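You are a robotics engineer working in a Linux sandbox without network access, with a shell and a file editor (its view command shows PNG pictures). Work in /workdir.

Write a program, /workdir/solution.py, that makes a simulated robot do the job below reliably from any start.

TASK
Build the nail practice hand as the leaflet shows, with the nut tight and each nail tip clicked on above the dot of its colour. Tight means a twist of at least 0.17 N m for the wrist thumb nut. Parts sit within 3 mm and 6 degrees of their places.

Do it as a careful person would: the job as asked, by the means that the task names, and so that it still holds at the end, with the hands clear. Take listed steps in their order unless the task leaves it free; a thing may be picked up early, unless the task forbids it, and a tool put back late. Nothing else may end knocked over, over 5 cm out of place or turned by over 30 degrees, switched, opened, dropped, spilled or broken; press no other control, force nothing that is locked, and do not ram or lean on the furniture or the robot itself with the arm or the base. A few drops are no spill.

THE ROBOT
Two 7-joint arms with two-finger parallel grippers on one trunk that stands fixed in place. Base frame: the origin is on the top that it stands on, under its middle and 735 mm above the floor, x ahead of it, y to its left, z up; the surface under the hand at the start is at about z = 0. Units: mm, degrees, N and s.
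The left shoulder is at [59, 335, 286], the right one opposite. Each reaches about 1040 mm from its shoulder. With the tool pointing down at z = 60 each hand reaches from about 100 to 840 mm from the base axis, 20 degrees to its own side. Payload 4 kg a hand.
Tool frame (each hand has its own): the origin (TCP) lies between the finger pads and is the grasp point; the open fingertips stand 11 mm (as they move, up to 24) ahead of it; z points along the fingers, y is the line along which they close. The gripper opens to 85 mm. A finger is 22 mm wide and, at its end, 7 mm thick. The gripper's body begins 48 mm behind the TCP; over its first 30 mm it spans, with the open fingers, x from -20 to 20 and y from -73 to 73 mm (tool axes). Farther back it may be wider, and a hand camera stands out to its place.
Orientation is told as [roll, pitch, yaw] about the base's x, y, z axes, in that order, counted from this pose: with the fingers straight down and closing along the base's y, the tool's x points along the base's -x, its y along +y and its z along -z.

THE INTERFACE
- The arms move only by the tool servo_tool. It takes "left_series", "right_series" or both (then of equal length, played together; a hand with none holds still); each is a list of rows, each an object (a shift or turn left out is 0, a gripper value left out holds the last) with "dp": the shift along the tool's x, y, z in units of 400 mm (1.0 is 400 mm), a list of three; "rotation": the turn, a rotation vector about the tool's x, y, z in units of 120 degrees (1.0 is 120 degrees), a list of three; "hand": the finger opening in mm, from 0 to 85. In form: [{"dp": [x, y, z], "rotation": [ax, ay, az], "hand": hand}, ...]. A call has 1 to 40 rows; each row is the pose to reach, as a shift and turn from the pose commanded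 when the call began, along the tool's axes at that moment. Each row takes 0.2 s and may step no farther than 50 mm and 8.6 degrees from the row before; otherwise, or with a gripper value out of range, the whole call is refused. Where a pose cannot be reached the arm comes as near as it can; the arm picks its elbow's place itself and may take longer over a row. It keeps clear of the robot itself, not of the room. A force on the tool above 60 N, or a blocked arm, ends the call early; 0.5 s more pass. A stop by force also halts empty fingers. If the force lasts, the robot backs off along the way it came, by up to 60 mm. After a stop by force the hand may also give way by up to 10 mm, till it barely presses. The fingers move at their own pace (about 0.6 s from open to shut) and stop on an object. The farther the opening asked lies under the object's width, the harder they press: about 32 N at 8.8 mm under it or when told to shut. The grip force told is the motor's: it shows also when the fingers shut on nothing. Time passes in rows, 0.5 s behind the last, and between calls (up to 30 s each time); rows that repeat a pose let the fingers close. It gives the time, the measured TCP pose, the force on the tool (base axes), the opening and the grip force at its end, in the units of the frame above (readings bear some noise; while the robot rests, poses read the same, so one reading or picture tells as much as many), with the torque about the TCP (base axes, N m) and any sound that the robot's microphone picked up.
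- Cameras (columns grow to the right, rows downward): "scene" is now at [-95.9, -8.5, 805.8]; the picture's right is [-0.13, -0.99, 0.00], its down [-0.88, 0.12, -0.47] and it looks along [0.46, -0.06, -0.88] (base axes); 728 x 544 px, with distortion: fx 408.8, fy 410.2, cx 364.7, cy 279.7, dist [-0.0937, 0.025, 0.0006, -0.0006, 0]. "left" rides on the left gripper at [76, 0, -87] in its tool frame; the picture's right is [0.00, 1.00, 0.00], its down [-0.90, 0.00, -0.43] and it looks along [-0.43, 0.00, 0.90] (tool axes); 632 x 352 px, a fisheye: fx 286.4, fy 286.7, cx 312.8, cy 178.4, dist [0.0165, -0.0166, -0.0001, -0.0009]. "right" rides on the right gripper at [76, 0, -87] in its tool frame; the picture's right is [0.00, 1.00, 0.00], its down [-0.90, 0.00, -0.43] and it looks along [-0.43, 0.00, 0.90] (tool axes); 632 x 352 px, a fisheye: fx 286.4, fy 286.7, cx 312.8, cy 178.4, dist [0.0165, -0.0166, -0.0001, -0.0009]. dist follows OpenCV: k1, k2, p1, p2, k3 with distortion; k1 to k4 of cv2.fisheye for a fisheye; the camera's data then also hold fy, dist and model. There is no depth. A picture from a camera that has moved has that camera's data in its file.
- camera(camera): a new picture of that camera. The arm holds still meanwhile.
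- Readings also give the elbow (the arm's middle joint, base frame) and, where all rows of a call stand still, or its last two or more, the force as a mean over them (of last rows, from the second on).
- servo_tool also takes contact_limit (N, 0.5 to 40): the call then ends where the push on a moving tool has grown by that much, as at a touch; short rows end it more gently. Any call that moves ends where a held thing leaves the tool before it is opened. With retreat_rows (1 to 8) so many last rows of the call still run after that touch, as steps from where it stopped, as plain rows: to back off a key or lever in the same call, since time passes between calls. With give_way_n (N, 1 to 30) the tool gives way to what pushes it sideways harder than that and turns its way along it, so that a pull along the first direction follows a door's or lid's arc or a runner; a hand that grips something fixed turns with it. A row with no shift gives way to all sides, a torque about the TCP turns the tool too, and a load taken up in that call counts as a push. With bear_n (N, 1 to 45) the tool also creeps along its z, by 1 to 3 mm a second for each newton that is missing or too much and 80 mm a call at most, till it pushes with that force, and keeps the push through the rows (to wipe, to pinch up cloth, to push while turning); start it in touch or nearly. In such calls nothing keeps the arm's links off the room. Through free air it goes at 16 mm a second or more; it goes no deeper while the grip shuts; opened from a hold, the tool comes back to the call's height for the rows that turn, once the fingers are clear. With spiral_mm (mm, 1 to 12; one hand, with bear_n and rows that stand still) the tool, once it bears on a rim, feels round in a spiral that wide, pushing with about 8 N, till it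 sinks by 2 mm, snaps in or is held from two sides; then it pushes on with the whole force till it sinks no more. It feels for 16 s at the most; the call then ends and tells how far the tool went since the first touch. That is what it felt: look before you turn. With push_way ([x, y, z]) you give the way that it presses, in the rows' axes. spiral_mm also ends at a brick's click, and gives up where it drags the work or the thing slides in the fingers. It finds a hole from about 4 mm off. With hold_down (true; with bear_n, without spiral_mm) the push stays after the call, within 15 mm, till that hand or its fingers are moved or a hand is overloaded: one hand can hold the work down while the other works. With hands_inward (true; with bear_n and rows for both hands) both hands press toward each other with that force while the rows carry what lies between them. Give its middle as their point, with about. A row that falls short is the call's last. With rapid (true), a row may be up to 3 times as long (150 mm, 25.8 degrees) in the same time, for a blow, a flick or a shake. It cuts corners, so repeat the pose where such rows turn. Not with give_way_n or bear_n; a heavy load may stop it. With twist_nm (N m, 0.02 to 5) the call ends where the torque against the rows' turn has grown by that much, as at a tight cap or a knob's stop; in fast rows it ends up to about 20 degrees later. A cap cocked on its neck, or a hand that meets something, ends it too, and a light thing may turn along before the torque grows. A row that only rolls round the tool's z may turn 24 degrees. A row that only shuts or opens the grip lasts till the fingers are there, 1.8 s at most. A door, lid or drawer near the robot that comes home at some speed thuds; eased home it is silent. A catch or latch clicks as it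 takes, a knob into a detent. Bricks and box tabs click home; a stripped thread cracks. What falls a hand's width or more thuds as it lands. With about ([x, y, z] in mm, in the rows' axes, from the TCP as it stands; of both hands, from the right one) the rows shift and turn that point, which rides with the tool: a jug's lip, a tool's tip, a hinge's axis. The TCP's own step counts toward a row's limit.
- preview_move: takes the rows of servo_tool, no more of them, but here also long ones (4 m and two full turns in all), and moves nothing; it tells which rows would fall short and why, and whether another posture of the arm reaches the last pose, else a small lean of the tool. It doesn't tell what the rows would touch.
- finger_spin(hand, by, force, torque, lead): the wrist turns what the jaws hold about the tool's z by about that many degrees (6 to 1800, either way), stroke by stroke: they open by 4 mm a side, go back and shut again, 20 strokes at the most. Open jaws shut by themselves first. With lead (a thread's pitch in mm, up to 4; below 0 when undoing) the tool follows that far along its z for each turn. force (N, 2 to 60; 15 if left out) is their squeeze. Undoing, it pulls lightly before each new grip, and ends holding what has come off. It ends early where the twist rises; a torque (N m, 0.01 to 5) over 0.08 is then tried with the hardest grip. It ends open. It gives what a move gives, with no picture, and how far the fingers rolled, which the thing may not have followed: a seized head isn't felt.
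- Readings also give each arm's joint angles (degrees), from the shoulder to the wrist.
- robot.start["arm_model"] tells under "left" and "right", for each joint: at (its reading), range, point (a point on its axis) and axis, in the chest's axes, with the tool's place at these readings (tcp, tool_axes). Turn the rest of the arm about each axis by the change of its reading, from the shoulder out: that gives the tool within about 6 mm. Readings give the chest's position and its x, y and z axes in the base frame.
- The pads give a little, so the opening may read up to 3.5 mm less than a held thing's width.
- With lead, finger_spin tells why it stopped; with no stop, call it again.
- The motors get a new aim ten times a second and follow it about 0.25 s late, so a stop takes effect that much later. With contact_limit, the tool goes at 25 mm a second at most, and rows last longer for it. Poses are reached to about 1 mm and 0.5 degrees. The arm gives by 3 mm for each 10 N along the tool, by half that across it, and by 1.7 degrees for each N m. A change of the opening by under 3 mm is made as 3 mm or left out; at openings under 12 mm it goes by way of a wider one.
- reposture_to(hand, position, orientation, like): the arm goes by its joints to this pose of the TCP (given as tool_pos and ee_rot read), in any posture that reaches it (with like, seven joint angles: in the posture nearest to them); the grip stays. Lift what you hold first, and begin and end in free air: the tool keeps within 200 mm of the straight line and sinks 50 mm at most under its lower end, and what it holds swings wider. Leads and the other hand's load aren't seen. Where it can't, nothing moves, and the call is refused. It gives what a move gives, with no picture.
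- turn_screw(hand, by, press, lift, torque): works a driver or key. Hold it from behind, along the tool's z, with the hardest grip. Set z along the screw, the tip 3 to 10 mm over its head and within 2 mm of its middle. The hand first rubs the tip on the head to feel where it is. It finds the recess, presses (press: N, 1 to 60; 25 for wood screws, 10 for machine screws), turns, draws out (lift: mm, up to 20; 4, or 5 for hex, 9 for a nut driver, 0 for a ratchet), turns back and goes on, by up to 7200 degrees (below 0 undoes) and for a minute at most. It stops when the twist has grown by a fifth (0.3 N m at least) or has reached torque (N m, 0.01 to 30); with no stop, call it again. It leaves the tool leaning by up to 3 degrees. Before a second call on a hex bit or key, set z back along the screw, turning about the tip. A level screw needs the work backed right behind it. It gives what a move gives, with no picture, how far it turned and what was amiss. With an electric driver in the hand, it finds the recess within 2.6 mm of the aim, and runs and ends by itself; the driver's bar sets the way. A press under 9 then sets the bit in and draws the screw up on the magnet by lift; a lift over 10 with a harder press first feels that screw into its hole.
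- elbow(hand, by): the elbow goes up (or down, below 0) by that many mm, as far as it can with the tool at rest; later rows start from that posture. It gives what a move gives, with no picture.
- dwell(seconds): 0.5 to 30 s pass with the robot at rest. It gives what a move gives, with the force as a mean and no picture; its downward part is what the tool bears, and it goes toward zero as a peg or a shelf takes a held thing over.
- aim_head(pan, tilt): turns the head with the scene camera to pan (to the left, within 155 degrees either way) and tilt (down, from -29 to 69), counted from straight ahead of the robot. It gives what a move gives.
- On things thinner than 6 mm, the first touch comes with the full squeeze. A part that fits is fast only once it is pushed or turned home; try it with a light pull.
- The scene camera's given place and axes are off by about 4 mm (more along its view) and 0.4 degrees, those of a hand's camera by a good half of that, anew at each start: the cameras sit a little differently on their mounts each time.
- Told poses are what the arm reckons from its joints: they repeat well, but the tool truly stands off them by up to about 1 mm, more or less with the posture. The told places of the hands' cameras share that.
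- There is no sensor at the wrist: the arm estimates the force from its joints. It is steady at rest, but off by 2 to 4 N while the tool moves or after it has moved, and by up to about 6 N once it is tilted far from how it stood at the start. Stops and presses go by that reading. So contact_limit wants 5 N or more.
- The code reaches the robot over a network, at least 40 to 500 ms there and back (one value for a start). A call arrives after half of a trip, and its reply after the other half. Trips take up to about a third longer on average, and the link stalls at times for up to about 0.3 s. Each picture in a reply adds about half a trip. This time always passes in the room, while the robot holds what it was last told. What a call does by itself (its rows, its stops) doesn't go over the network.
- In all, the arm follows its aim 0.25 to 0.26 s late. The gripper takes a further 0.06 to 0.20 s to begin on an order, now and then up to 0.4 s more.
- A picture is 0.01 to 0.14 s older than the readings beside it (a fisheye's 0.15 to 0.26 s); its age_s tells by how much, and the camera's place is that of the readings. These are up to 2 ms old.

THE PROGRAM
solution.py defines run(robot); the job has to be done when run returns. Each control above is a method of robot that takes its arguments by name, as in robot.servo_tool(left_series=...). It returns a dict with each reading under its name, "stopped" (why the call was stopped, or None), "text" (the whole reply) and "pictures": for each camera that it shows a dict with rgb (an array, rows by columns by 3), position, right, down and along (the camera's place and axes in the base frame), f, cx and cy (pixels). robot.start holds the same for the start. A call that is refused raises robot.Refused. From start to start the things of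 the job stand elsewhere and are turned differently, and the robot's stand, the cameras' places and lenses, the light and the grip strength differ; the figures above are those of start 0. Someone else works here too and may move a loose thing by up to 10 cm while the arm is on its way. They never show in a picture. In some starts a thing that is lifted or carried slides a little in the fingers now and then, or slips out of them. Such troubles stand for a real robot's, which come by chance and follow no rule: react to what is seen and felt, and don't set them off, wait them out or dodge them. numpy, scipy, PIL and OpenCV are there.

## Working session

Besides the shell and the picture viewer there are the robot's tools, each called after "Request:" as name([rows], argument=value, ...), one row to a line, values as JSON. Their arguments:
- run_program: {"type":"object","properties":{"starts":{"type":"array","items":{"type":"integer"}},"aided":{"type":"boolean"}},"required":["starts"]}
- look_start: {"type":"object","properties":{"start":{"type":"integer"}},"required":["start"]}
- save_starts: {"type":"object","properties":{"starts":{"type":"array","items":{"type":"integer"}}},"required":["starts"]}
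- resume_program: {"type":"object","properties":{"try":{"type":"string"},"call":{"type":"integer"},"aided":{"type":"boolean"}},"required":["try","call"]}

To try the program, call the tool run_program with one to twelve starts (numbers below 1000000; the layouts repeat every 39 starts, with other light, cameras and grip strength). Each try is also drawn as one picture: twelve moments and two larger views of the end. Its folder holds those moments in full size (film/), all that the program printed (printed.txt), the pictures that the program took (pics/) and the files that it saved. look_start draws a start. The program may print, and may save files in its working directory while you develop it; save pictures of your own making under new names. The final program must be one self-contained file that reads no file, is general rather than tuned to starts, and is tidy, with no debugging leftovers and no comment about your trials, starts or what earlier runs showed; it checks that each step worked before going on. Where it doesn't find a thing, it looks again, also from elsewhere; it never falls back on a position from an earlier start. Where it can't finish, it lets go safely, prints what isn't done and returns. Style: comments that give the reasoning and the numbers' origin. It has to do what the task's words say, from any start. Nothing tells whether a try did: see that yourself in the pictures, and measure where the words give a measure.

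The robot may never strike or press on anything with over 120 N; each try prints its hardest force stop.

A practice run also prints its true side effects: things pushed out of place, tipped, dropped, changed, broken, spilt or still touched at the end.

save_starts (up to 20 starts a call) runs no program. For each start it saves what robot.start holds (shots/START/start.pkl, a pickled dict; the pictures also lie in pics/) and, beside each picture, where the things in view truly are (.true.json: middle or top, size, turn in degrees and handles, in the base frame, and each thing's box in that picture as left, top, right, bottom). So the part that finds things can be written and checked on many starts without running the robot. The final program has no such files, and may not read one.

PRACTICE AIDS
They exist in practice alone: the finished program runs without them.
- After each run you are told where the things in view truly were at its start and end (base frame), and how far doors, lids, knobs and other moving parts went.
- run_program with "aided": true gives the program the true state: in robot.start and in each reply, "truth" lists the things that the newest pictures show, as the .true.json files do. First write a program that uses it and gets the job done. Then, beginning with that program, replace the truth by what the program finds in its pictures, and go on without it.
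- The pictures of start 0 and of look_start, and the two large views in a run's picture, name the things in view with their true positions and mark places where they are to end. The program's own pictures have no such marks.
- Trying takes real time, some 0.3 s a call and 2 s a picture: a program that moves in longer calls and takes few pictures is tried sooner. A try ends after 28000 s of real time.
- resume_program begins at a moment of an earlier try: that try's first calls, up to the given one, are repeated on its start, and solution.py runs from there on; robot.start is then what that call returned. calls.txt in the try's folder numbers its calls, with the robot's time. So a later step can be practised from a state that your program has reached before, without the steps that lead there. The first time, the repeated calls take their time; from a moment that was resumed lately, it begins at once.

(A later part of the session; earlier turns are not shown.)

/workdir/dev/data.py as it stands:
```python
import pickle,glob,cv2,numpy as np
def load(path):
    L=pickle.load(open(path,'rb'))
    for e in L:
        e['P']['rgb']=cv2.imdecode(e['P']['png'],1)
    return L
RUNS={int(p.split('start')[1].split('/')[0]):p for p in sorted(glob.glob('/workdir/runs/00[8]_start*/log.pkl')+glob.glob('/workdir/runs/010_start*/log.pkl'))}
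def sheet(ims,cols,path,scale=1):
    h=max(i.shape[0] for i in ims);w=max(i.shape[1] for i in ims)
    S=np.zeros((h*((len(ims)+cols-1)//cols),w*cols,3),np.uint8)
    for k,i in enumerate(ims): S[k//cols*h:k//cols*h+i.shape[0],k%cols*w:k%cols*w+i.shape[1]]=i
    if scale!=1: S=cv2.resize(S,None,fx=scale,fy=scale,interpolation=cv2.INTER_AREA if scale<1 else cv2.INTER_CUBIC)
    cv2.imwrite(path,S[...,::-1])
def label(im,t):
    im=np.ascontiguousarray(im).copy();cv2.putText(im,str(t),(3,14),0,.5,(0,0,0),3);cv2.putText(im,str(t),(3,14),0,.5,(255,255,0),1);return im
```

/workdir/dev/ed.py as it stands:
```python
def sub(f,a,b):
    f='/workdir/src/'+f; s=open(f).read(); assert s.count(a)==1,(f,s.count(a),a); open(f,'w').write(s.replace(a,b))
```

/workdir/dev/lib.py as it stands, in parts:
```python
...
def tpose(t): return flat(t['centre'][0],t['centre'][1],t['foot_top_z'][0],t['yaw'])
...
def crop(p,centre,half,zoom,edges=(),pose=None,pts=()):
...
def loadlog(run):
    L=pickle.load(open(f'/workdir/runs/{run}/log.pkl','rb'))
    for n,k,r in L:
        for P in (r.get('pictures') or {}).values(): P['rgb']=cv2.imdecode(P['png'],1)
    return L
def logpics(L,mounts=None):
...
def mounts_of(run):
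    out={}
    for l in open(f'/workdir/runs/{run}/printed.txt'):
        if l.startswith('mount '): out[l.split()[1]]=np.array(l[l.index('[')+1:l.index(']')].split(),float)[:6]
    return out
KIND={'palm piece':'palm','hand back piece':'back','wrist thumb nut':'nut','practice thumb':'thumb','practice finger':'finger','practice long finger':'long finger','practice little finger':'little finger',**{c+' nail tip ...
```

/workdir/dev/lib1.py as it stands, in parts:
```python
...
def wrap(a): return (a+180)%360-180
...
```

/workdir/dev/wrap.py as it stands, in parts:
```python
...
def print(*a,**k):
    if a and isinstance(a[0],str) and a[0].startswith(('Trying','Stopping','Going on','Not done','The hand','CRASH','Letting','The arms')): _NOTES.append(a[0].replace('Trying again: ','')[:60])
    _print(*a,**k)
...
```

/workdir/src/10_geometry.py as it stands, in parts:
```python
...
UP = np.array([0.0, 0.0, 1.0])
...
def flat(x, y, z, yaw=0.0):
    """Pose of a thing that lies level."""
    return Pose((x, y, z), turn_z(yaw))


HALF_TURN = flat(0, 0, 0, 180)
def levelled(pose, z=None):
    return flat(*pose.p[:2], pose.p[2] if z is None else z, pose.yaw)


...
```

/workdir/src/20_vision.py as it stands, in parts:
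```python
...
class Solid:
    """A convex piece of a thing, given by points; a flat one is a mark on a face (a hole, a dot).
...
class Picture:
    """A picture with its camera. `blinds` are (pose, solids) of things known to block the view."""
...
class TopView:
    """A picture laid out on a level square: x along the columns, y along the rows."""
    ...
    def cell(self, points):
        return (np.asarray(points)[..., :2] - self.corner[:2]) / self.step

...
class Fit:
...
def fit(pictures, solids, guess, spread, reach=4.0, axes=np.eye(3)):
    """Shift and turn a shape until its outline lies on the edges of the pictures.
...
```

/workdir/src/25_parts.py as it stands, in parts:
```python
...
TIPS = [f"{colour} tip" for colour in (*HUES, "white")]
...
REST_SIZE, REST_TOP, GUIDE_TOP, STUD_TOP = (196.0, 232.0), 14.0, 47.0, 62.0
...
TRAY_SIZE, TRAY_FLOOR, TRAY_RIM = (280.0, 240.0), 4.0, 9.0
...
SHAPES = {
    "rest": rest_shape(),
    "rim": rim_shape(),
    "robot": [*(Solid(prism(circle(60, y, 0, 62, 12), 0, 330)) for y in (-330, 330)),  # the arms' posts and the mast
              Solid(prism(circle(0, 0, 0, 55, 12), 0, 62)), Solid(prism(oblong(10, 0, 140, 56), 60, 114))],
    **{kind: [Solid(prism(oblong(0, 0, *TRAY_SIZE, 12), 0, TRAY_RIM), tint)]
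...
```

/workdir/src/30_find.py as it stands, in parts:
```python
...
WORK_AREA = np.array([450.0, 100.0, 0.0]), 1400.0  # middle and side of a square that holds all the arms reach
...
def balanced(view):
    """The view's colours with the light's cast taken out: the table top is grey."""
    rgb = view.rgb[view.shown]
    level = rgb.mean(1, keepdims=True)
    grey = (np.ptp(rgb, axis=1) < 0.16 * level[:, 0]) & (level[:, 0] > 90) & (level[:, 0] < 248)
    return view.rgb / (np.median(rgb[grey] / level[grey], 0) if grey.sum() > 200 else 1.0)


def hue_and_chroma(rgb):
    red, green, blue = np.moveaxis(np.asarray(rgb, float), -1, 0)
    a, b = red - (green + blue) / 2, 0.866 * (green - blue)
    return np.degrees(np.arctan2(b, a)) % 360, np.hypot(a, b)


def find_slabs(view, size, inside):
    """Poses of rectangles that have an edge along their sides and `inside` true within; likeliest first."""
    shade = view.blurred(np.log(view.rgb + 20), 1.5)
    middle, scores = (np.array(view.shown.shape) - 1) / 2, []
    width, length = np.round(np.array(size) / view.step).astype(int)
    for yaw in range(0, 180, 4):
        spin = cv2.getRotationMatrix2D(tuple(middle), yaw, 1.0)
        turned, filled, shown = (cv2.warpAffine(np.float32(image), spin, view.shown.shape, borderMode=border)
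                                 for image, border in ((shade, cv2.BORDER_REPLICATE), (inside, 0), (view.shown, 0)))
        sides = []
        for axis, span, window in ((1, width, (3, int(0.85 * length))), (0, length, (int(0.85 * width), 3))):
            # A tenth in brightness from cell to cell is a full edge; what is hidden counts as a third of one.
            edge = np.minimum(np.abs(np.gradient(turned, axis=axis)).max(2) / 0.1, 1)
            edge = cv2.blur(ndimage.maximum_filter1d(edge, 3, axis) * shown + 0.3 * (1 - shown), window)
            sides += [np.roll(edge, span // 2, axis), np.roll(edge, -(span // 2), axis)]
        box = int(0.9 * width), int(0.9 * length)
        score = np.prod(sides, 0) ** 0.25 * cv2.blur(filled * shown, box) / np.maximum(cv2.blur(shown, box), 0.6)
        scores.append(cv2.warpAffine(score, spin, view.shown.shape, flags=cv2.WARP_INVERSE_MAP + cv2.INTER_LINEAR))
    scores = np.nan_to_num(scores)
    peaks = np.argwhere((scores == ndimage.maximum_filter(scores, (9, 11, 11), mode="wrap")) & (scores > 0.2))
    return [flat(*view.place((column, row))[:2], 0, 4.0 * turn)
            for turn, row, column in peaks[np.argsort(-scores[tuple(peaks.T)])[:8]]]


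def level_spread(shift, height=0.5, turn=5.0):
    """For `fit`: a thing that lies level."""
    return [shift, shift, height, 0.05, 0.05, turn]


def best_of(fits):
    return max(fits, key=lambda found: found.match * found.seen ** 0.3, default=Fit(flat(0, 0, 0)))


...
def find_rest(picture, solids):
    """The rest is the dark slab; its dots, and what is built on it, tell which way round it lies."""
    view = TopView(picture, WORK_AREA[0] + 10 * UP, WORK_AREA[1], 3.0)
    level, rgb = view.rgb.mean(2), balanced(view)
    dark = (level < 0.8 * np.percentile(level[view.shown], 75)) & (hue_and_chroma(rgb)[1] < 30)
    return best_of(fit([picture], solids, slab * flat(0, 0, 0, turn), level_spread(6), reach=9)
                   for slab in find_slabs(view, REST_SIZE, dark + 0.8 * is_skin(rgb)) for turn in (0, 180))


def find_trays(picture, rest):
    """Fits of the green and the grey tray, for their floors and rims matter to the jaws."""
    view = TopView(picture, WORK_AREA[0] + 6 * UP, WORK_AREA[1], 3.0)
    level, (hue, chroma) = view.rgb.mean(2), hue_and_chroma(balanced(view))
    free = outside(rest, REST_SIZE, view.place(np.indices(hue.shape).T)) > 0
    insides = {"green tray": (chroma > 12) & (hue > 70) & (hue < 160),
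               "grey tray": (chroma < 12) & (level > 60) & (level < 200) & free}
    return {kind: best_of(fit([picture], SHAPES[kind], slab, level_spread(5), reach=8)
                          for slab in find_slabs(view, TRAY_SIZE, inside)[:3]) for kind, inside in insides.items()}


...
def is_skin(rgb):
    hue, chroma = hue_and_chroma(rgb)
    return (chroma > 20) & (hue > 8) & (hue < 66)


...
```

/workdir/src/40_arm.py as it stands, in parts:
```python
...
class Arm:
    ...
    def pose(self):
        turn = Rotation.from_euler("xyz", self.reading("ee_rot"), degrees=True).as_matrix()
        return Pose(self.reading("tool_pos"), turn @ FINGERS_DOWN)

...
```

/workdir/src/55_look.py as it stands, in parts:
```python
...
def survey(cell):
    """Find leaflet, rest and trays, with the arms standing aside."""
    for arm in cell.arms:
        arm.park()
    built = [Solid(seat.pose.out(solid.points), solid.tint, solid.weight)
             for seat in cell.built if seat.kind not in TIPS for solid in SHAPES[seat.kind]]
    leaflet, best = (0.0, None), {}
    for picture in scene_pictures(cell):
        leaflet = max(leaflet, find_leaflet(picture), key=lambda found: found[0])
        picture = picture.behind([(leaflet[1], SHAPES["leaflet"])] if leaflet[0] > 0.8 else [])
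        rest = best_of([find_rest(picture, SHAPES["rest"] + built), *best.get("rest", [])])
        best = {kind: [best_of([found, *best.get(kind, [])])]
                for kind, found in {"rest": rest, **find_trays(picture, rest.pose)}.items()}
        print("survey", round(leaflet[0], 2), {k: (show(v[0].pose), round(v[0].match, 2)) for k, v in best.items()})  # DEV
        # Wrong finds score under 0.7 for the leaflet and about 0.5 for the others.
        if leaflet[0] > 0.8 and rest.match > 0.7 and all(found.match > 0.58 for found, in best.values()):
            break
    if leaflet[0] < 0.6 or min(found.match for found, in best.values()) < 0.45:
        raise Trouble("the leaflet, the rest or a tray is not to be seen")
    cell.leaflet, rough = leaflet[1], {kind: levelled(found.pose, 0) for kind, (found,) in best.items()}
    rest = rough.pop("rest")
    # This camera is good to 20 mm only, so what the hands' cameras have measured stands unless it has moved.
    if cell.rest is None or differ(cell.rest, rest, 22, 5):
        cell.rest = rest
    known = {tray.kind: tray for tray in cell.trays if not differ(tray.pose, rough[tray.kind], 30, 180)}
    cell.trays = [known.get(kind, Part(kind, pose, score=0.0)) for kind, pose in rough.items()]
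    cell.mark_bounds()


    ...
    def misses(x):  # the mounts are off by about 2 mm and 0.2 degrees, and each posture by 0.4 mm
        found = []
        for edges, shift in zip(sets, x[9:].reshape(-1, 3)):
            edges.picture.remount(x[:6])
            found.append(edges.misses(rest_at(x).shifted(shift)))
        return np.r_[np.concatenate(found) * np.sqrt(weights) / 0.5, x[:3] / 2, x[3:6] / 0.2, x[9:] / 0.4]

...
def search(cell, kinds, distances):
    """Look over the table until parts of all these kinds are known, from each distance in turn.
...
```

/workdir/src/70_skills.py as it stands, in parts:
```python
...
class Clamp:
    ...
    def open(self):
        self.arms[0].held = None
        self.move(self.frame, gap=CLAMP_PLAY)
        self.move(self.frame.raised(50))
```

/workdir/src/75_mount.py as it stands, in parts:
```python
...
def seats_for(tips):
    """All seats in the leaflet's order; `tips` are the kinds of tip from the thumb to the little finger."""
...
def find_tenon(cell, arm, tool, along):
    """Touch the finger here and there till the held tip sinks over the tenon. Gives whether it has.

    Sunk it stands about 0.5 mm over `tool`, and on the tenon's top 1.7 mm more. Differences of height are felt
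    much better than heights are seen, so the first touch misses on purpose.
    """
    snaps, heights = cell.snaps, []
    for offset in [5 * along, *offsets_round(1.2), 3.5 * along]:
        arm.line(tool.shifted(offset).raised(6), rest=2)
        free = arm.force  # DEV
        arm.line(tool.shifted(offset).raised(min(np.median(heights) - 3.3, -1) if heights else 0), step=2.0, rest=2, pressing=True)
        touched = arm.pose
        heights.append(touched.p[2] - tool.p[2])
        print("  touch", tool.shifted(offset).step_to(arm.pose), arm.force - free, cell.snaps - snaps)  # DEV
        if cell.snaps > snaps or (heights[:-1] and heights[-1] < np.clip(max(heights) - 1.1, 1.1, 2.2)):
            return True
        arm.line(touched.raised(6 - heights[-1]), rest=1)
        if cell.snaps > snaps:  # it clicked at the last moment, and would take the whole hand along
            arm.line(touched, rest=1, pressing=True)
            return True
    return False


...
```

```bash
cd /workdir/dev && cat > _b.py <<'E'
from lib import *
L=loadlog('036_start49');M=mounts_of('036_start49')
P=[p for p in logpics(L,M) if 622<p[0]<700 and p[1]!='scene']
print([(p[0],p[1]) for p in P])
ims=[crop(p[2],(235,279,40),40,300) for p in P[:8]]
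cv2.imwrite('/workdir/tmp/s.png',np.vstack([np.hstack(ims[:4]),np.hstack(ims[4:8])])[...,::-1])
for i in range(630,648):
    n,k,r=L[i]
    if n=='servo_tool': print(i,r['left_tool_pos'],r['left_ee_rot'],r['left_contact_force'],r['left_opening'],r['left_gripper_force'],[ (t['centre'],t['yaw'],t.get('tilt')) for t in r.get('truth') or [] if t['name'] in('teal nail tip',)])
E
python3 _b.py
```

```text
[(624, 'left'), (629, 'left'), (632, 'left'), (643, 'left'), (658, 'left'), (661, 'left'), (665, 'left'), (668, 'left'), (672, 'left'), (676, 'left'), (679, 'left'), (682, 'left'), (686, 'left'), (690, 'left'), (693, 'left'), (697, 'left')]
630 [235.5, 279.5, 97.0] [-0.3, -20.1, 151.9] [1.0, 0.6, 1.2] 14.4 22.8 [([234.0, 281.0, 74.0], -119.0, 0)]
631 [235.4, 279.6, 97.0] [-0.3, -20.1, 151.9] [1.1, 0.7, 1.2] 14.4 22.1 [([233.0, 281.0, 74.0], -119.0, 0)]
633 [238.5, 277.3, 69.5] [0.2, -19.7, 152.3] [1.7, 0.1, 1.0] 14.4 22.9 [([237.0, 278.0, 46.0], -118.0, 1)]
634 [238.9, 277.1, 66.4] [-0.1, -20.0, 152.4] [1.7, -2.2, 9.8] 14.4 22.8 [([237.0, 278.0, 43.0], -118.0, 0)]
635 [238.7, 277.1, 69.5] [-0.3, -20.0, 152.5] [2.7, 1.2, -2.2] 14.4 22.7 [([237.0, 278.0, 46.0], -118.0, 0)]
636 [234.8, 279.7, 69.4] [-0.3, -20.0, 152.5] [3.2, 1.1, -1.2] 14.4 22.7 [([233.0, 281.0, 46.0], -118.0, 0)]
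637 [233.7, 280.1, 65.0] [-0.3, -19.9, 152.0] [1.3, 2.3, 8.6] 14.0 23.0 [([232.0, 281.0, 42.0], -118.0, 10)]
638 [233.5, 280.2, 63.9] [-0.2, -20.1, 151.9] [-0.7, 0.6, 16.7] 14.0 22.4 [([232.0, 282.0, 41.0], -118.0, 16)]
639 [234.0, 280.1, 61.4] [-0.3, -20.0, 152.0] [1.2, 1.1, 19.2] 14.0 22.1 [([232.0, 282.0, 41.0], -118.0, 16)]
640 [233.9, 280.2, 61.9] [-0.3, -20.0, 152.0] [1.3, 1.3, 2.2] 14.0 22.6 [([232.0, 282.0, 41.0], -118.0, 16)]
641 [233.6, 280.0, 61.4] [-0.2, -20.1, 152.0] [-1.7, 1.4, -1.6] 22.0 0.1 [([227.0, 280.0, 45.0], -108.0, 7)]
642 [233.5, 279.7, 101.0] [-0.2, -20.0, 152.0] [1.6, 0.2, -1.6] 22.0 0.0 [([227.0, 280.0, 45.0], -108.0, 7)]
644 [429.1, 462.4, 331.5] [0.1, -5.8, 129.3] [-1.7, -2.1, 0.0] 22.0 0.1 [([227.0, 280.0, 45.0], -108.0, 7)]
645 [449.9, 555.3, 429.6] [0.3, -0.1, 119.8] [-0.6, 0.1, 1.0] 22.0 0.1 [([227.0, 280.0, 45.0], -108.0, 7)]
646 [450.9, 555.4, 429.8] [-0.2, 0.1, 119.8] [-0.5, 0.2, 0.8] 22.0 0.1 [([227.0, 280.0, 45.0], -108.0, 7)]
```

View /workdir/tmp/s.png

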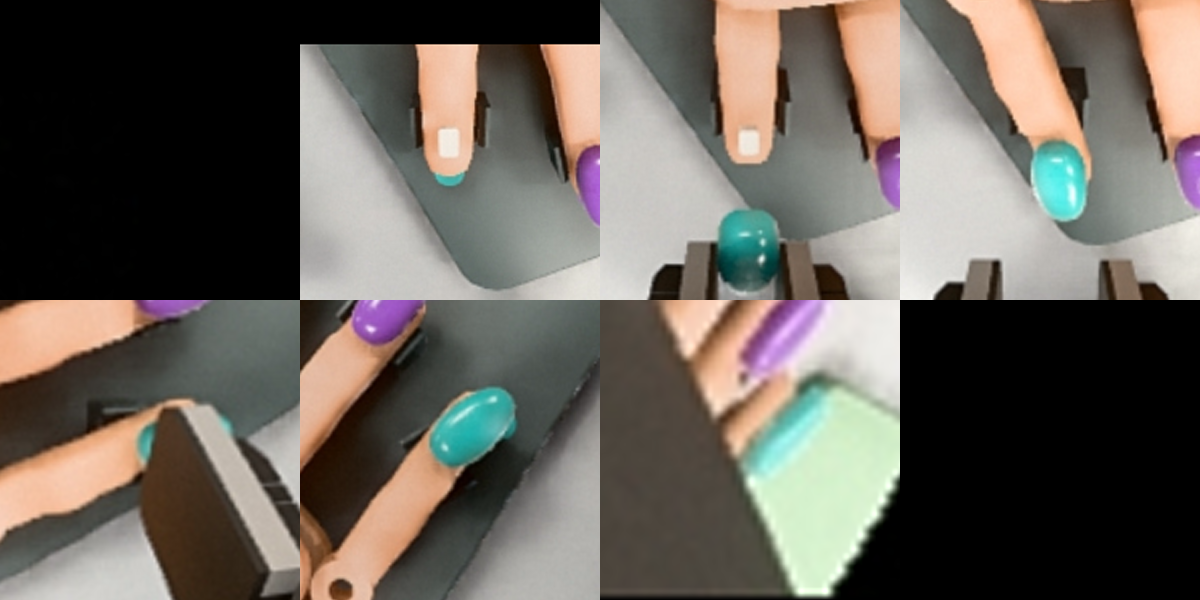

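```bash
cd /workdir && sed -n 262,286p runs/036_start49/printed.txt | grep -v -E "^(search|survey|  stock|  rest|  tray|  colour|  at grip|elbow|  ->|  ways|  located)" | cut -c1-175; grep -E "^  sits (little|back|nut)" runs/036_start49/printed.txt | cut -c1-150 | head -5; cd dev; cat > _b.py <<'E'
from lib import *
L=loadlog('036_start49')
for i in list(range(530,538)):
    n,k,r=L[i]
    if n=='servo_tool': print(i,r['right_tool_pos'],r['right_contact_force'],r['right_opening'],len(k['right_series']),{a:b for a,b in k.items() if 'series' not in a},[ (t['centre'],t['yaw'],t.get('tilt')) for t in r.get('truth') or [] if t['name'] in('pink nail tip',)])
for i in range(633,643):
    n,k,r=L[i]
    print(i,[ (t['centre'],t['yaw'],t.get('tilt')) for t in r.get('truth') or [] if t['name'] in('practice little finger','hand back piece')])
E
python3 _b.py
```

```text
  push [212.  164.6  60.9] [-1.3 -4.9 19. ] 1
  sits white tip [ 1.   0.7  1.7 -0.   0.  -0.1] 0.84 1.00 T[210, 164] z37 yaw -70 tilt 0 wanted [209.7 164.2  36.4] yaw -70.1 tilt 0.0 True
== pink tip 503
-- slide pink tip [('left', [156.0, 0.0])] [248.5  15.7   4.5] yaw 156.4 tilt 0.0 503
  pressed [ 0.5 -0.1 -0.8 -0.4 -0.1 -0.2] [0.  1.1 4.9]
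  slid [13.  -0.1  0.   0.   0.   0.2] [-1.9  0.3  2.8]
  now [248.5  15.7   4.2] yaw 156.4 tilt 0.0 T[248, 15] z4 yaw 157 tilt 0
-- mount pink tip [('right', [66.0, 0.0])] None 522
  [535] servo_tool stopped in row 3 (right hand): the force on the tool passed its limit at 60 N (the readings are from after the stop); the commanded pose is now the measured
  ground -0.6 [0.8 1.  0.3] 4.4
  gripped 14.0 22.8 [-0.8 -0.3  0.  -0.   0.  -1.2] 0.91
  base long finger [ 0.8  0.9  0.2 -0.   0.  -0. ] 0.90 0.52 T[232, 207] z26 yaw -85 tilt 0 [232.1 207.2  26.2] yaw -85.2 tilt 0.0
  in hand [0.2 0.7 0. ] [-0. -0. -0.] 0.82 0.48 0.42 [188.5 203.4  69.7] yaw -85.0 tilt 0.5 T[188, 203] z70 yaw -85 tilt 1
  sits little finger [ 0.1  0.9  1.  -0.   0.   0.4] 0.86 0.97 T[260, 267] z26 yaw -117 tilt 0 wanted [259.2 267.4  25.9] yaw -117.1 tilt 0.0 False
  sits back [-0.1 -0.2  0.2  0.   0.  -1.4] 0.79 0.92 T[324, 214] z38 yaw -92 tilt 0 wanted [323.3 214.9  37.6] yaw -91.0 tilt 0.0 False
  sits nut [ 1.4 -0.3  5.8  0.  -0.  -0.3] 0.91 1.00 T[357, 218] z56 yaw 25 tilt 0 wanted [354.9 218.2  49.6] yaw -90.9 tilt 0.0 False
  sits nut [ 0.9 -0.3  6.3  0.   0.   0.7] 0.89 1.00 T[357, 218] z56 yaw 25 tilt 0 wanted [355.8 218.1  49.6] yaw -91.0 tilt 0.0 False
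  sits nut [0.6 0.3 0.  0.  0.  0.4] 0.82 1.00 T[356, 218] z50 yaw 22 tilt 0 wanted [355.8 218.   49.7] yaw -91.1 tilt 0.0 False
530 [247.9, 14.6, 68.5] [0.0, -0.4, 1.0] 28.4 5 {} [([248.0, 15.0, 8.0], 157.0, 0)]
531 [247.8, 14.8, 69.1] [-0.7, 0.1, 0.6] 28.4 2 {} [([248.0, 15.0, 8.0], 157.0, 0)]
533 [247.0, 15.1, 44.8] [-0.1, 0.7, 0.6] 28.4 2 {'contact_limit': 14.0} [([248.0, 15.0, 8.0], 157.0, 0)]
534 [247.9, 15.4, 29.2] [-0.3, 0.3, 1.0] 28.4 5 {'contact_limit': 8.0} [([248.0, 15.0, 8.0], 157.0, 0)]
535 [248.7, 14.8, 27.3] [0.8, 1.0, 0.3] 28.4 3 {} [([250.0, 14.0, 7.0], 157.0, 0)]
536 [247.6, 14.5, 28.0] [0.5, 1.4, 0.4] 28.4 3 {} [([251.0, 13.0, 8.0], 156.0, 0)]
537 [247.3, 14.6, 28.3] [-2.0, 0.4, 0.5] 14.0 3 {} [([247.0, 15.0, 8.0], 156.0, 1)]
633 [([260.0, 267.0, 34.0], -117.0, 0), ([323.0, 214.0, 44.0], -92.0, 0)]
634 [([260.0, 267.0, 34.0], -117.0, 0), ([323.0, 214.0, 44.0], -92.0, 0)]
635 [([260.0, 267.0, 34.0], -117.0, 0), ([323.0, 214.0, 44.0], -92.0, 0)]
636 [([260.0, 267.0, 34.0], -117.0, 0), ([323.0, 214.0, 44.0], -92.0, 0)]
637 [([260.0, 267.0, 34.0], -117.0, 0), ([323.0, 214.0, 44.0], -92.0, 0)]
638 [([260.0, 267.0, 34.0], -117.0, 0), ([323.0, 214.0, 44.0], -92.0, 0)]
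639 [([260.0, 267.0, 34.0], -117.0, 0), ([323.0, 214.0, 44.0], -92.0, 0)]
640 [([260.0, 267.0, 34.0], -117.0, 0), ([323.0, 214.0, 44.0], -92.0, 0)]
641 [([255.0, 275.0, 35.0], -98.0, 6), ([325.0, 213.0, 44.0], -91.0, 0)]
642 [([255.0, 275.0, 35.0], -98.0, 6), ([325.0, 213.0, 44.0], -91.0, 0)]
```

```bash
cd /workdir/dev; cat > _b.py <<'E'
import glob,pickle,re,numpy as np
out=[]
for d in sorted(glob.glob('/workdir/runs/03[16]_start*')):
    L=pickle.load(open(d+'/log.pkl','rb'))
    def tips(r): return {t['name']:t for t in r.get('truth') or [] if 'nail tip' in t['name']}
    for i,(n,k,r) in enumerate(L):
        if n=='servo_tool' and 'snap' in r.get('text',''):
            side=[a for a in k if 'series' in a][0][:-7]
            j=i
            while L[j][0]!='camera': j-=1
            if i-j<4 or L[i][2][side+'_opening']<5: continue
            # j+1 hover1, j+2 touch1, j+3 up, j+4 hover2, j+5 touch2
            p=np.array(L[i][2][side+'_tool_pos'][:2])
            T=tips(L[j+4][2])
            if not T: continue
            name=min(T,key=lambda a:np.linalg.norm(np.array(T[a]['centre'][:2])-p))
            F=next((tips(L[m][2])[name] for m in range(i+2,min(i+8,len(L))) if name in tips(L[m][2])),None)
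            if not F: continue
            y=np.radians(F['yaw']);al=np.array([-np.sin(y),np.cos(y)]);ac=np.array([np.cos(y),np.sin(y)])
            e=np.array(F['centre'][:2])-np.array(T[name]['centre'][:2])
            out.append((e@al,e@ac,abs(np.array(L[i][2][side+'_ee_rot'][:2])).max(),i-j,max([t.get('tilt',0) for m in range(j,i) for a,t in tips(L[m][2]).items() if a==name])))
o=np.array(out);np.set_printoptions(precision=1,suppress=True,linewidth=150)
print(len(o),'along mean/sd',o[:,0].mean().round(2),o[:,0].std().round(2),'across',o[:,1].mean().round(2),o[:,1].std().round(2))
print(np.sort(o[:,0]));print('lean>5',o[o[:,2]>5,0]);print('tilts',np.sort(o[:,4])[-12:])
E
python3 _b.py; grep -h -c "touch" ../runs/036_*/printed.txt | tr '\n' ' '
```

```text
86 along mean/sd 0.07 0.82 across -0.02 0.95
[-2.2 -1.6 -1.5 -1.  -1.  -1.  -1.  -1.  -1.  -1.  -1.  -1.  -0.9 -0.9 -0.9 -0.9 -0.8 -0.7 -0.6 -0.6 -0.6 -0.5 -0.5 -0.5 -0.4 -0.4 -0.4 -0.2 -0.1
 -0.1 -0.1 -0.   0.   0.   0.   0.   0.   0.   0.   0.   0.   0.   0.   0.   0.   0.   0.   0.   0.   0.1  0.1  0.1  0.1  0.2  0.3  0.4  0.4  0.4
  0.5  0.5  0.5  0.6  0.6  0.7  0.7  0.8  0.9  0.9  0.9  1.   1.   1.   1.   1.   1.   1.   1.   1.   1.2  1.3  1.3  1.3  1.4  1.4  1.7  2.1]
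lean>5 [-1.5  0.9 -2.2  0.5 -1.  -0.1  0.6  0.  -1.   0.9  2.1  1.   0.8 -0.9  1.   1.3]
tilts [1. 1. 1. 2. 2. 2. 2. 2. 2. 3. 4. 6.]
10 11 10 10 10 31 6 10 10 10 10 10 
```

```bash
cd /workdir/dev; grep -m3 survey ../runs/036_start51/printed.txt | sed 's/np.float64//g' | cut -c1-120;  cat > _b.py <<'E'
from lib import *
L=loadlog('036_start51')
P=[p for p in logpics(L) if p[1]=='scene']
print([p[0] for p in P])
seats=seats_for(TIPS)[:8]
built = [Solid(seat.pose.out(solid.points), solid.tint, solid.weight) for seat in seats for solid in SHAPES[seat.kind]]
ims=[]
for p in [q[2] for q in P if q[0]>400][:4:3]:
    S=SHAPES['rest']+built
    f=fit([p],S,flat(382,202,0,-105),level_spread(6),reach=9)
    e=f.edges[0];print(f.pose.p,f.pose.yaw,f.match,f.seen)
    for tint in {S[k].tint for k in e.pieces}:
        m=np.array([S[k].tint==tint for k in e.pieces]);print(tint,m.sum(),(e.weights[m]/[S[k].weight for k in e.pieces[m]]).mean().round(2),np.abs(e.misses(f.pose)[m]).mean().round(2))
    ims+= [crop(p,(386,202,20),170,400),crop(p,(386,202,20),170,400,f.edges,f.pose)]
cv2.imwrite('/workdir/tmp/s.png',np.hstack(ims[:3])[...,::-1])
E
python3 _b.py
```

```text
survey 0.91 {'rest': ('[879.9 784.3  -0. ] yaw 86.5 tilt 0.0', (0.5)), 'green tray': ('[360.1 513.6  -0.1] yaw 105.4 til
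survey 0.91 {'rest': ('[879.9 784.3  -0. ] yaw 86.5 tilt 0.0', (0.5)), 'green tray': ('[360.1 513.6  -0.1] yaw 105.4 til
survey 0.91 {'rest': ('[879.9 784.3  -0. ] yaw 86.5 tilt 0.0', (0.5)), 'green tray': ('[360.6 514.   -0.1] yaw 105.3 til
[9, 11, 13, 492, 494, 496, 498, 500, 501, 503, 505, 507, 509, 510, 512, 514, 516, 518]
[3.88693894e+02 1.98551435e+02 7.11101210e-02] -105.30701855056313 0.7621254484728393 1.0
(-0.1, -0.3, -0.1) 81 0.97 0.4
(0, 0, 0) 60 1.0 0.28
(-0.3, -0.1, 0.0) 24 0.93 1.17
(-0.4, 0.0, 0.7) 60 0.77 1.43
(1.07, -0.43, -0.43) 134 0.99 0.51
[3.91487997e+02 1.99661137e+02 1.21156030e-01] -105.28444964851113 0.766323442288057 1.0
(-0.1, -0.3, -0.1) 81 0.97 0.32
(0, 0, 0) 60 1.0 0.24
(-0.3, -0.1, 0.0) 24 0.91 1.23
(-0.4, 0.0, 0.7) 60 0.81 2.2
(1.07, -0.43, -0.43) 136 1.0 0.47
```

View /workdir/tmp/s.png

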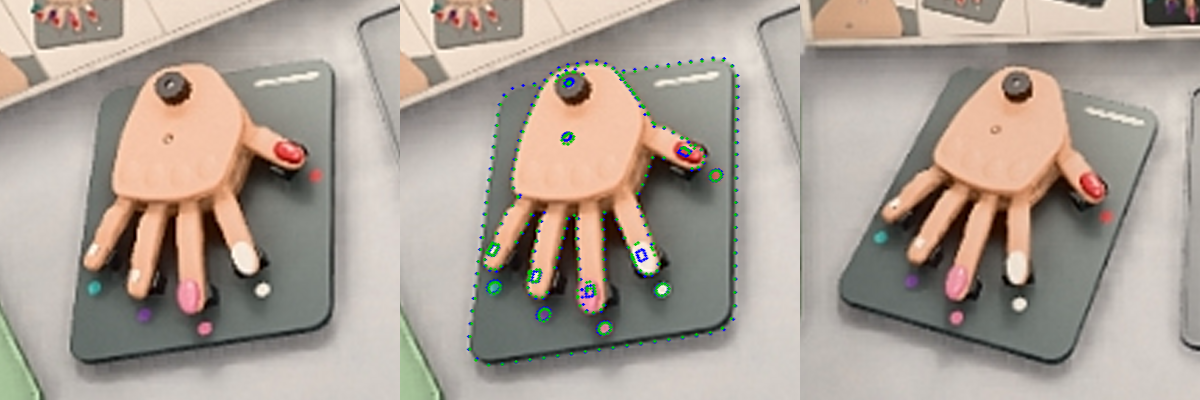

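```bash
cd /workdir/dev; cat > _b.py <<'E'
from lib import *
L=loadlog('036_start51')
P=[p for p in logpics(L) if p[1]=='scene']
for i,_,picture,*_ in [P[0],P[1],P[2],P[3],P[5]]:
    view = TopView(picture, WORK_AREA[0] + 10 * UP, WORK_AREA[1], 3.0)
    level, rgb = view.rgb.mean(2), balanced(view)
    dark = (level < 0.8 * np.percentile(level[view.shown], 75)) & (hue_and_chroma(rgb)[1] < 30)
    c=view.cell(np.array([386,202.])+[[-60,60],[70,-70]]).astype(int)
    print(i,np.percentile(level[view.shown], 75).round(),[level[y,x].round() for x,y in c],[(s.p[:2].round().tolist(),round(s.yaw)) for s in find_slabs(view, REST_SIZE, dark + 0.8 * is_skin(rgb))][:6])
    f=fit([picture],SHAPES['rest'],flat(386,202,0,-105),level_spread(6),reach=9);print('   ',f.pose.p.round(),round(f.match,2))
E
python3 _b.py; grep survey ../runs/036_start51/printed.txt | sed -n 4p | sed 's/np.float64//g' | cut -c1-100; for d in ../runs/036*; do awk '/^survey/{n++; l=$0} /^mount left/{print n, l; exit}' $d/printed.txt | sed 's/np.float64//g' | cut -c1-90; done
```

```text
9 201.0 [np.float32(80.0), np.float32(159.0)] [([887.0, -330.0], 84), ([887.0, -288.0], 88), ([884.0, 648.0], 96), ([887.0, -246.0], 88), ([887.0, -201.0], 92), ([887.0, -159.0], 92)]
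    [391. 202.  -0.] 0.95
11 199.0 [np.float32(75.0), np.float32(157.0)] [([887.0, -333.0], 84), ([887.0, -288.0], 88), ([887.0, -246.0], 88), ([884.0, 645.0], 96), ([887.0, -207.0], 88), ([887.0, -159.0], 92)]
    [391. 202.  -0.] 0.94
13 210.0 [np.float32(64.0), np.float32(152.0)] [([887.0, -333.0], 88), ([884.0, -375.0], 84), ([884.0, -288.0], 88), ([884.0, -246.0], 92), ([389.0, 201.0], 76), ([884.0, -204.0], 92)]
    [388. 199.  -0.] 0.96
492 211.0 [np.float32(48.0), np.float32(146.0)] [([887.0, -333.0], 88), ([887.0, -291.0], 88), ([884.0, -375.0], 84), ([884.0, -246.0], 92), ([884.0, -201.0], 92), ([884.0, -99.0], 88)]
    [388. 199.  -0.] 0.96
496 211.0 [np.float32(47.0), np.float32(147.0)] [([887.0, -333.0], 88), ([887.0, -291.0], 88), ([884.0, -375.0], 84), ([884.0, -246.0], 92), ([884.0, -204.0], 92), ([884.0, -99.0], 88)]
    [388. 199.  -0.] 0.97
survey 0.94 {'rest': ('[388.4 198.9  -0.1] yaw -104.9 tilt 0.0', (0.96)), 'green tray': ('[360.6 514
1 survey 0.91 {'rest': ('[547.1  72.9  -0.1] yaw -86.1 tilt 0.0', (0.97)), 'green tray': (
1 survey 0.92 {'rest': ('[545.5  37.6  -0. ] yaw -1.3 tilt 0.0', (0.96)), 'green tray': ('
1 survey 0.94 {'rest': ('[220.8 152.2   0. ] yaw -177.1 tilt 0.0', (0.99)), 'green tray': 
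1 survey 0.93 {'rest': ('[552.6  36.2  -0. ] yaw -171.0 tilt 0.0', (0.95)), 'green tray': 
1 survey 0.93 {'rest': ('[311.7 225.9  -0.1] yaw -89.0 tilt 0.0', (0.98)), 'green tray': (
1 survey 0.91 {'rest': ('[267.8 206.4   0.2] yaw -90.9 tilt 0.0', (0.98)), 'green tray': (
4 survey 0.94 {'rest': ('[388.4 198.9  -0.1] yaw -104.9 tilt 0.0', (0.96)), 'green tray': 
1 survey 0.93 {'rest': ('[558.6 -37.3  -0.1] yaw -4.6 tilt 0.0', (0.94)), 'green tray': ('
1 survey 0.93 {'rest': ('[267.1 204.1   0. ] yaw -79.8 tilt 0.0', (0.99)), 'green tray': (
1 survey 0.92 {'rest': ('[371.3 203.2  -0. ] yaw 96.0 tilt 0.0', (0.97)), 'green tray': ('
2 survey 0.91 {'rest': ('[587.  123.8   0. ] yaw -174.0 tilt 0.0', (0.9)), 'green tray': (
1 survey 0.93 {'rest': ('[557.9  66.4   0. ] yaw 4.5 tilt 0.0', (0.96)), 'green tray': ('[
```

```bash
cd /workdir/dev; cat > _a.py <<'E'
from ed import sub
sub('30_find.py','''peaks[np.argsort(-scores[tuple(peaks.T)])[:8]]]''','''peaks[np.argsort(-scores[tuple(peaks.T)])[:40]]]''')
sub('30_find.py','''def best_of(fits):
    return max(fits, key=lambda found: found.match * found.seen ** 0.3, default=Fit(flat(0, 0, 0)))
''','''def best_of(fits, enough=np.inf):
    """The fit that matches best and is well in sight; the first that is good `enough` ends the search."""
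    best, most = Fit(flat(0, 0, 0)), -1.0
    for found in fits:
        if (worth := found.match * found.seen ** 0.3) > most:
            best, most = found, worth
        if most > enough:
            break
    return best
''')
sub('30_find.py','''    return best_of(fit([picture], solids, slab * flat(0, 0, 0, turn), level_spread(6), reach=9)
                   for slab in find_slabs(view, REST_SIZE, dark + 0.8 * is_skin(rgb)) for turn in (0, 180))
''','''    return best_of((best_of(fit([picture], solids, way, level_spread(6), reach=9) for way in (slab, slab * HALF_TURN))
                    for slab in find_slabs(view, REST_SIZE, dark + 0.8 * is_skin(rgb))), enough=0.72)
''')
sub('30_find.py','''    return {kind: best_of(fit([picture], SHAPES[kind], slab, level_spread(5), reach=8)
                          for slab in find_slabs(view, TRAY_SIZE, inside)[:3]) for kind, inside in insides.items()}
''','''    return {kind: best_of((fit([picture], SHAPES[kind], slab, level_spread(5), reach=8)
                           for slab in find_slabs(view, TRAY_SIZE, inside)[:12]), enough=0.8)
            for kind, inside in insides.items()}
''')
sub('55_look.py','''    if leaflet[0] < 0.6 or min(found.match for found, in best.values()) < 0.45:''','''    if leaflet[0] < 0.6 or rest.match < 0.55 or min(found.match for found, in best.values()) < 0.45:''')
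sub('75_mount.py','''min(np.median(heights) - 3.3, -1) if heights else 0)''','''min(np.median(heights) - 3, 0) if heights else 0)''')
E
python3 _a.py; cat > t_survey.py <<'E'
from lib import *
import time
for d in sorted(glob.glob('/workdir/runs/03[126]_start*'))[int(sys.argv[1])::2]:
    run=os.path.basename(d);L=pickle.load(open(d+'/log.pkl','rb'))
    idx=[i for i,(n,k,r) in enumerate(L) if n=='camera' and k['camera']=='scene' and L[i-1][0]!='aim_head']
    for i in idx[:1]+idx[1:][-2:]:
        r=L[i][2];P=r['pictures']['scene'];P['rgb']=cv2.imdecode(P['png'],1);p=Picture(P)
        T={t['name']:t for t in r['truth']}
        if 'practice hand rest' not in T: continue
        rest=levelled(tpose(T['practice hand rest']),0)
        seats=[s for s in seats_for(TIPS)[:8] if any(KIND.get(t['name'])==s.kind and np.linalg.norm(np.array(t['centre'][:2])-(rest*s.pose).p[:2])<5 for t in r['truth'])]
        built = [Solid(seat.pose.out(solid.points), solid.tint, solid.weight) for seat in seats for solid in SHAPES[seat.kind]]
        t=time.time();f=find_rest(p,SHAPES['rest']+built);tr=find_trays(p,f.pose)
        errs=[np.linalg.norm(f.pose.p[:2]-rest.p[:2])]+[np.linalg.norm(tr[k].pose.p[:2]-T[n]['centre'][:2]) if n in T else -1 for k,n in(('green tray','palm parts tray'),('grey tray','finger parts tray'))]
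        bad=max(errs)>22 or f.match<0.68 or abs(wrap(f.pose.yaw-rest.yaw))>4
        print('BAD' if bad else 'ok',run,i,len(seats),np.round(errs),[round(float(x.match),2) for x in (f,*tr.values())],round(time.time()-t),flush=True)
E
export OMP_NUM_THREADS=1 OPENBLAS_NUM_THREADS=1; python3 t_survey.py 0 > ../tmp/r0.txt 2>&1 & python3 t_survey.py 1 > ../tmp/r1.txt 2>&1; wait; cat ../tmp/r[01].txt | cut -d' ' -f1 | sort | uniq -c; grep -h -E "BAD|start51|Error" ../tmp/r[01].txt; awk '/^== back/{f=1} /^== nut/{f=0} f' ../runs/036_start39/printed.txt | grep -E "^(--|NO R|STRAY|Try|Plan|REP|  \[)" | cut -c1-200
```

```text
      3 BAD
     51 ok
BAD 036_start51 9 0 [782.   4.  -1.] [0.49, 0.92, 0.94] 9
BAD 036_start51 501 8 [ 7.  3. -1.] [0.34, 0.88, 0.92] 43
BAD 036_start51 510 8 [ 7.  3. -1.] [0.35, 0.88, 0.94] 45
-- slide back [('left', [-10.0, 50.0])] [794.3  -2.4   3.9] yaw -55.2 tilt 0.0 300
  [318] servo_tool stopped in row 3 (left hand): the held thing left the tool; the commanded pose is now the measured one
-- mount back [('right', [55.0, 10.0]), ('left', [56.0, -0.0])] None 325
NO ROUTE left [450.3 555.1 430.1] (np.float64(-60.10000000000002), np.float64(-0.19999999999999998)) [843.5  97.5  97.5] (np.float64(56.431137570977825), np.float64(-2.263740581268021e-15))
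Trying again: the left arm finds no way to the back.
-- mount back [('right', [55.0, 10.0]), ('left', [56.0, -0.0])] None 370
NO ROUTE left [450.  555.1 429.8] (np.float64(-59.799999999999955), np.float64(1.2424117416441814e-17)) [843.5  97.4  97.5] (np.float64(56.50332740966081), np.float64(-2.263740581268021e-15))
Trying again: the left arm finds no way to the back.
-- mount back [('right', [55.0, 10.0]), ('left', [56.0, -0.0])] None 415
NO ROUTE left [449.6 554.9 429.7] (np.float64(-59.89999999999998), np.float64(-0.19999999999999998)) [843.7  97.4  97.7] (np.float64(56.47589147454627), np.float64(-2.263740581268021e-15))
Trying again: the left arm finds no way to the back.
-- mount back [('right', [55.0, 10.0]), ('left', [56.0, -0.0])] None 460
NO ROUTE left [449.8 554.6 430. ] (np.float64(-59.89965093290908), np.float64(-0.1000006092366954)) [844.   97.1  97.5] (np.float64(56.16171052939481), np.float64(-2.263740581268021e-15))
Trying again: the left arm finds no way to the back.
-- mount back [('right', [55.0, 10.0]), ('left', [56.0, -0.0])] None 507
```

```bash
cd /workdir && ls && wc -l src/*.py && ls runs | tail -15
```

```text
__pycache__
build.sh
dev
mk.sh
mkr.sh
mkr2.sh
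pics
runs
shots
solution.py
src
start0
tmp
    30 src/00_head.py
   123 src/10_geometry.py
   278 src/20_vision.py
   170 src/25_parts.py
   346 src/30_find.py
   354 src/40_arm.py
   198 src/50_cell.py
   201 src/55_look.py
   132 src/60_grips.py
   157 src/65_plan.py
   314 src/70_skills.py
   224 src/75_mount.py
   178 src/80_job.py
  2705 total
033_start50
034_start56
035_start46
036_start39
036_start41
036_start43
036_start45
036_start47
036_start49
036_start51
036_start52
036_start53
036_start55
036_start57
036_start81
```

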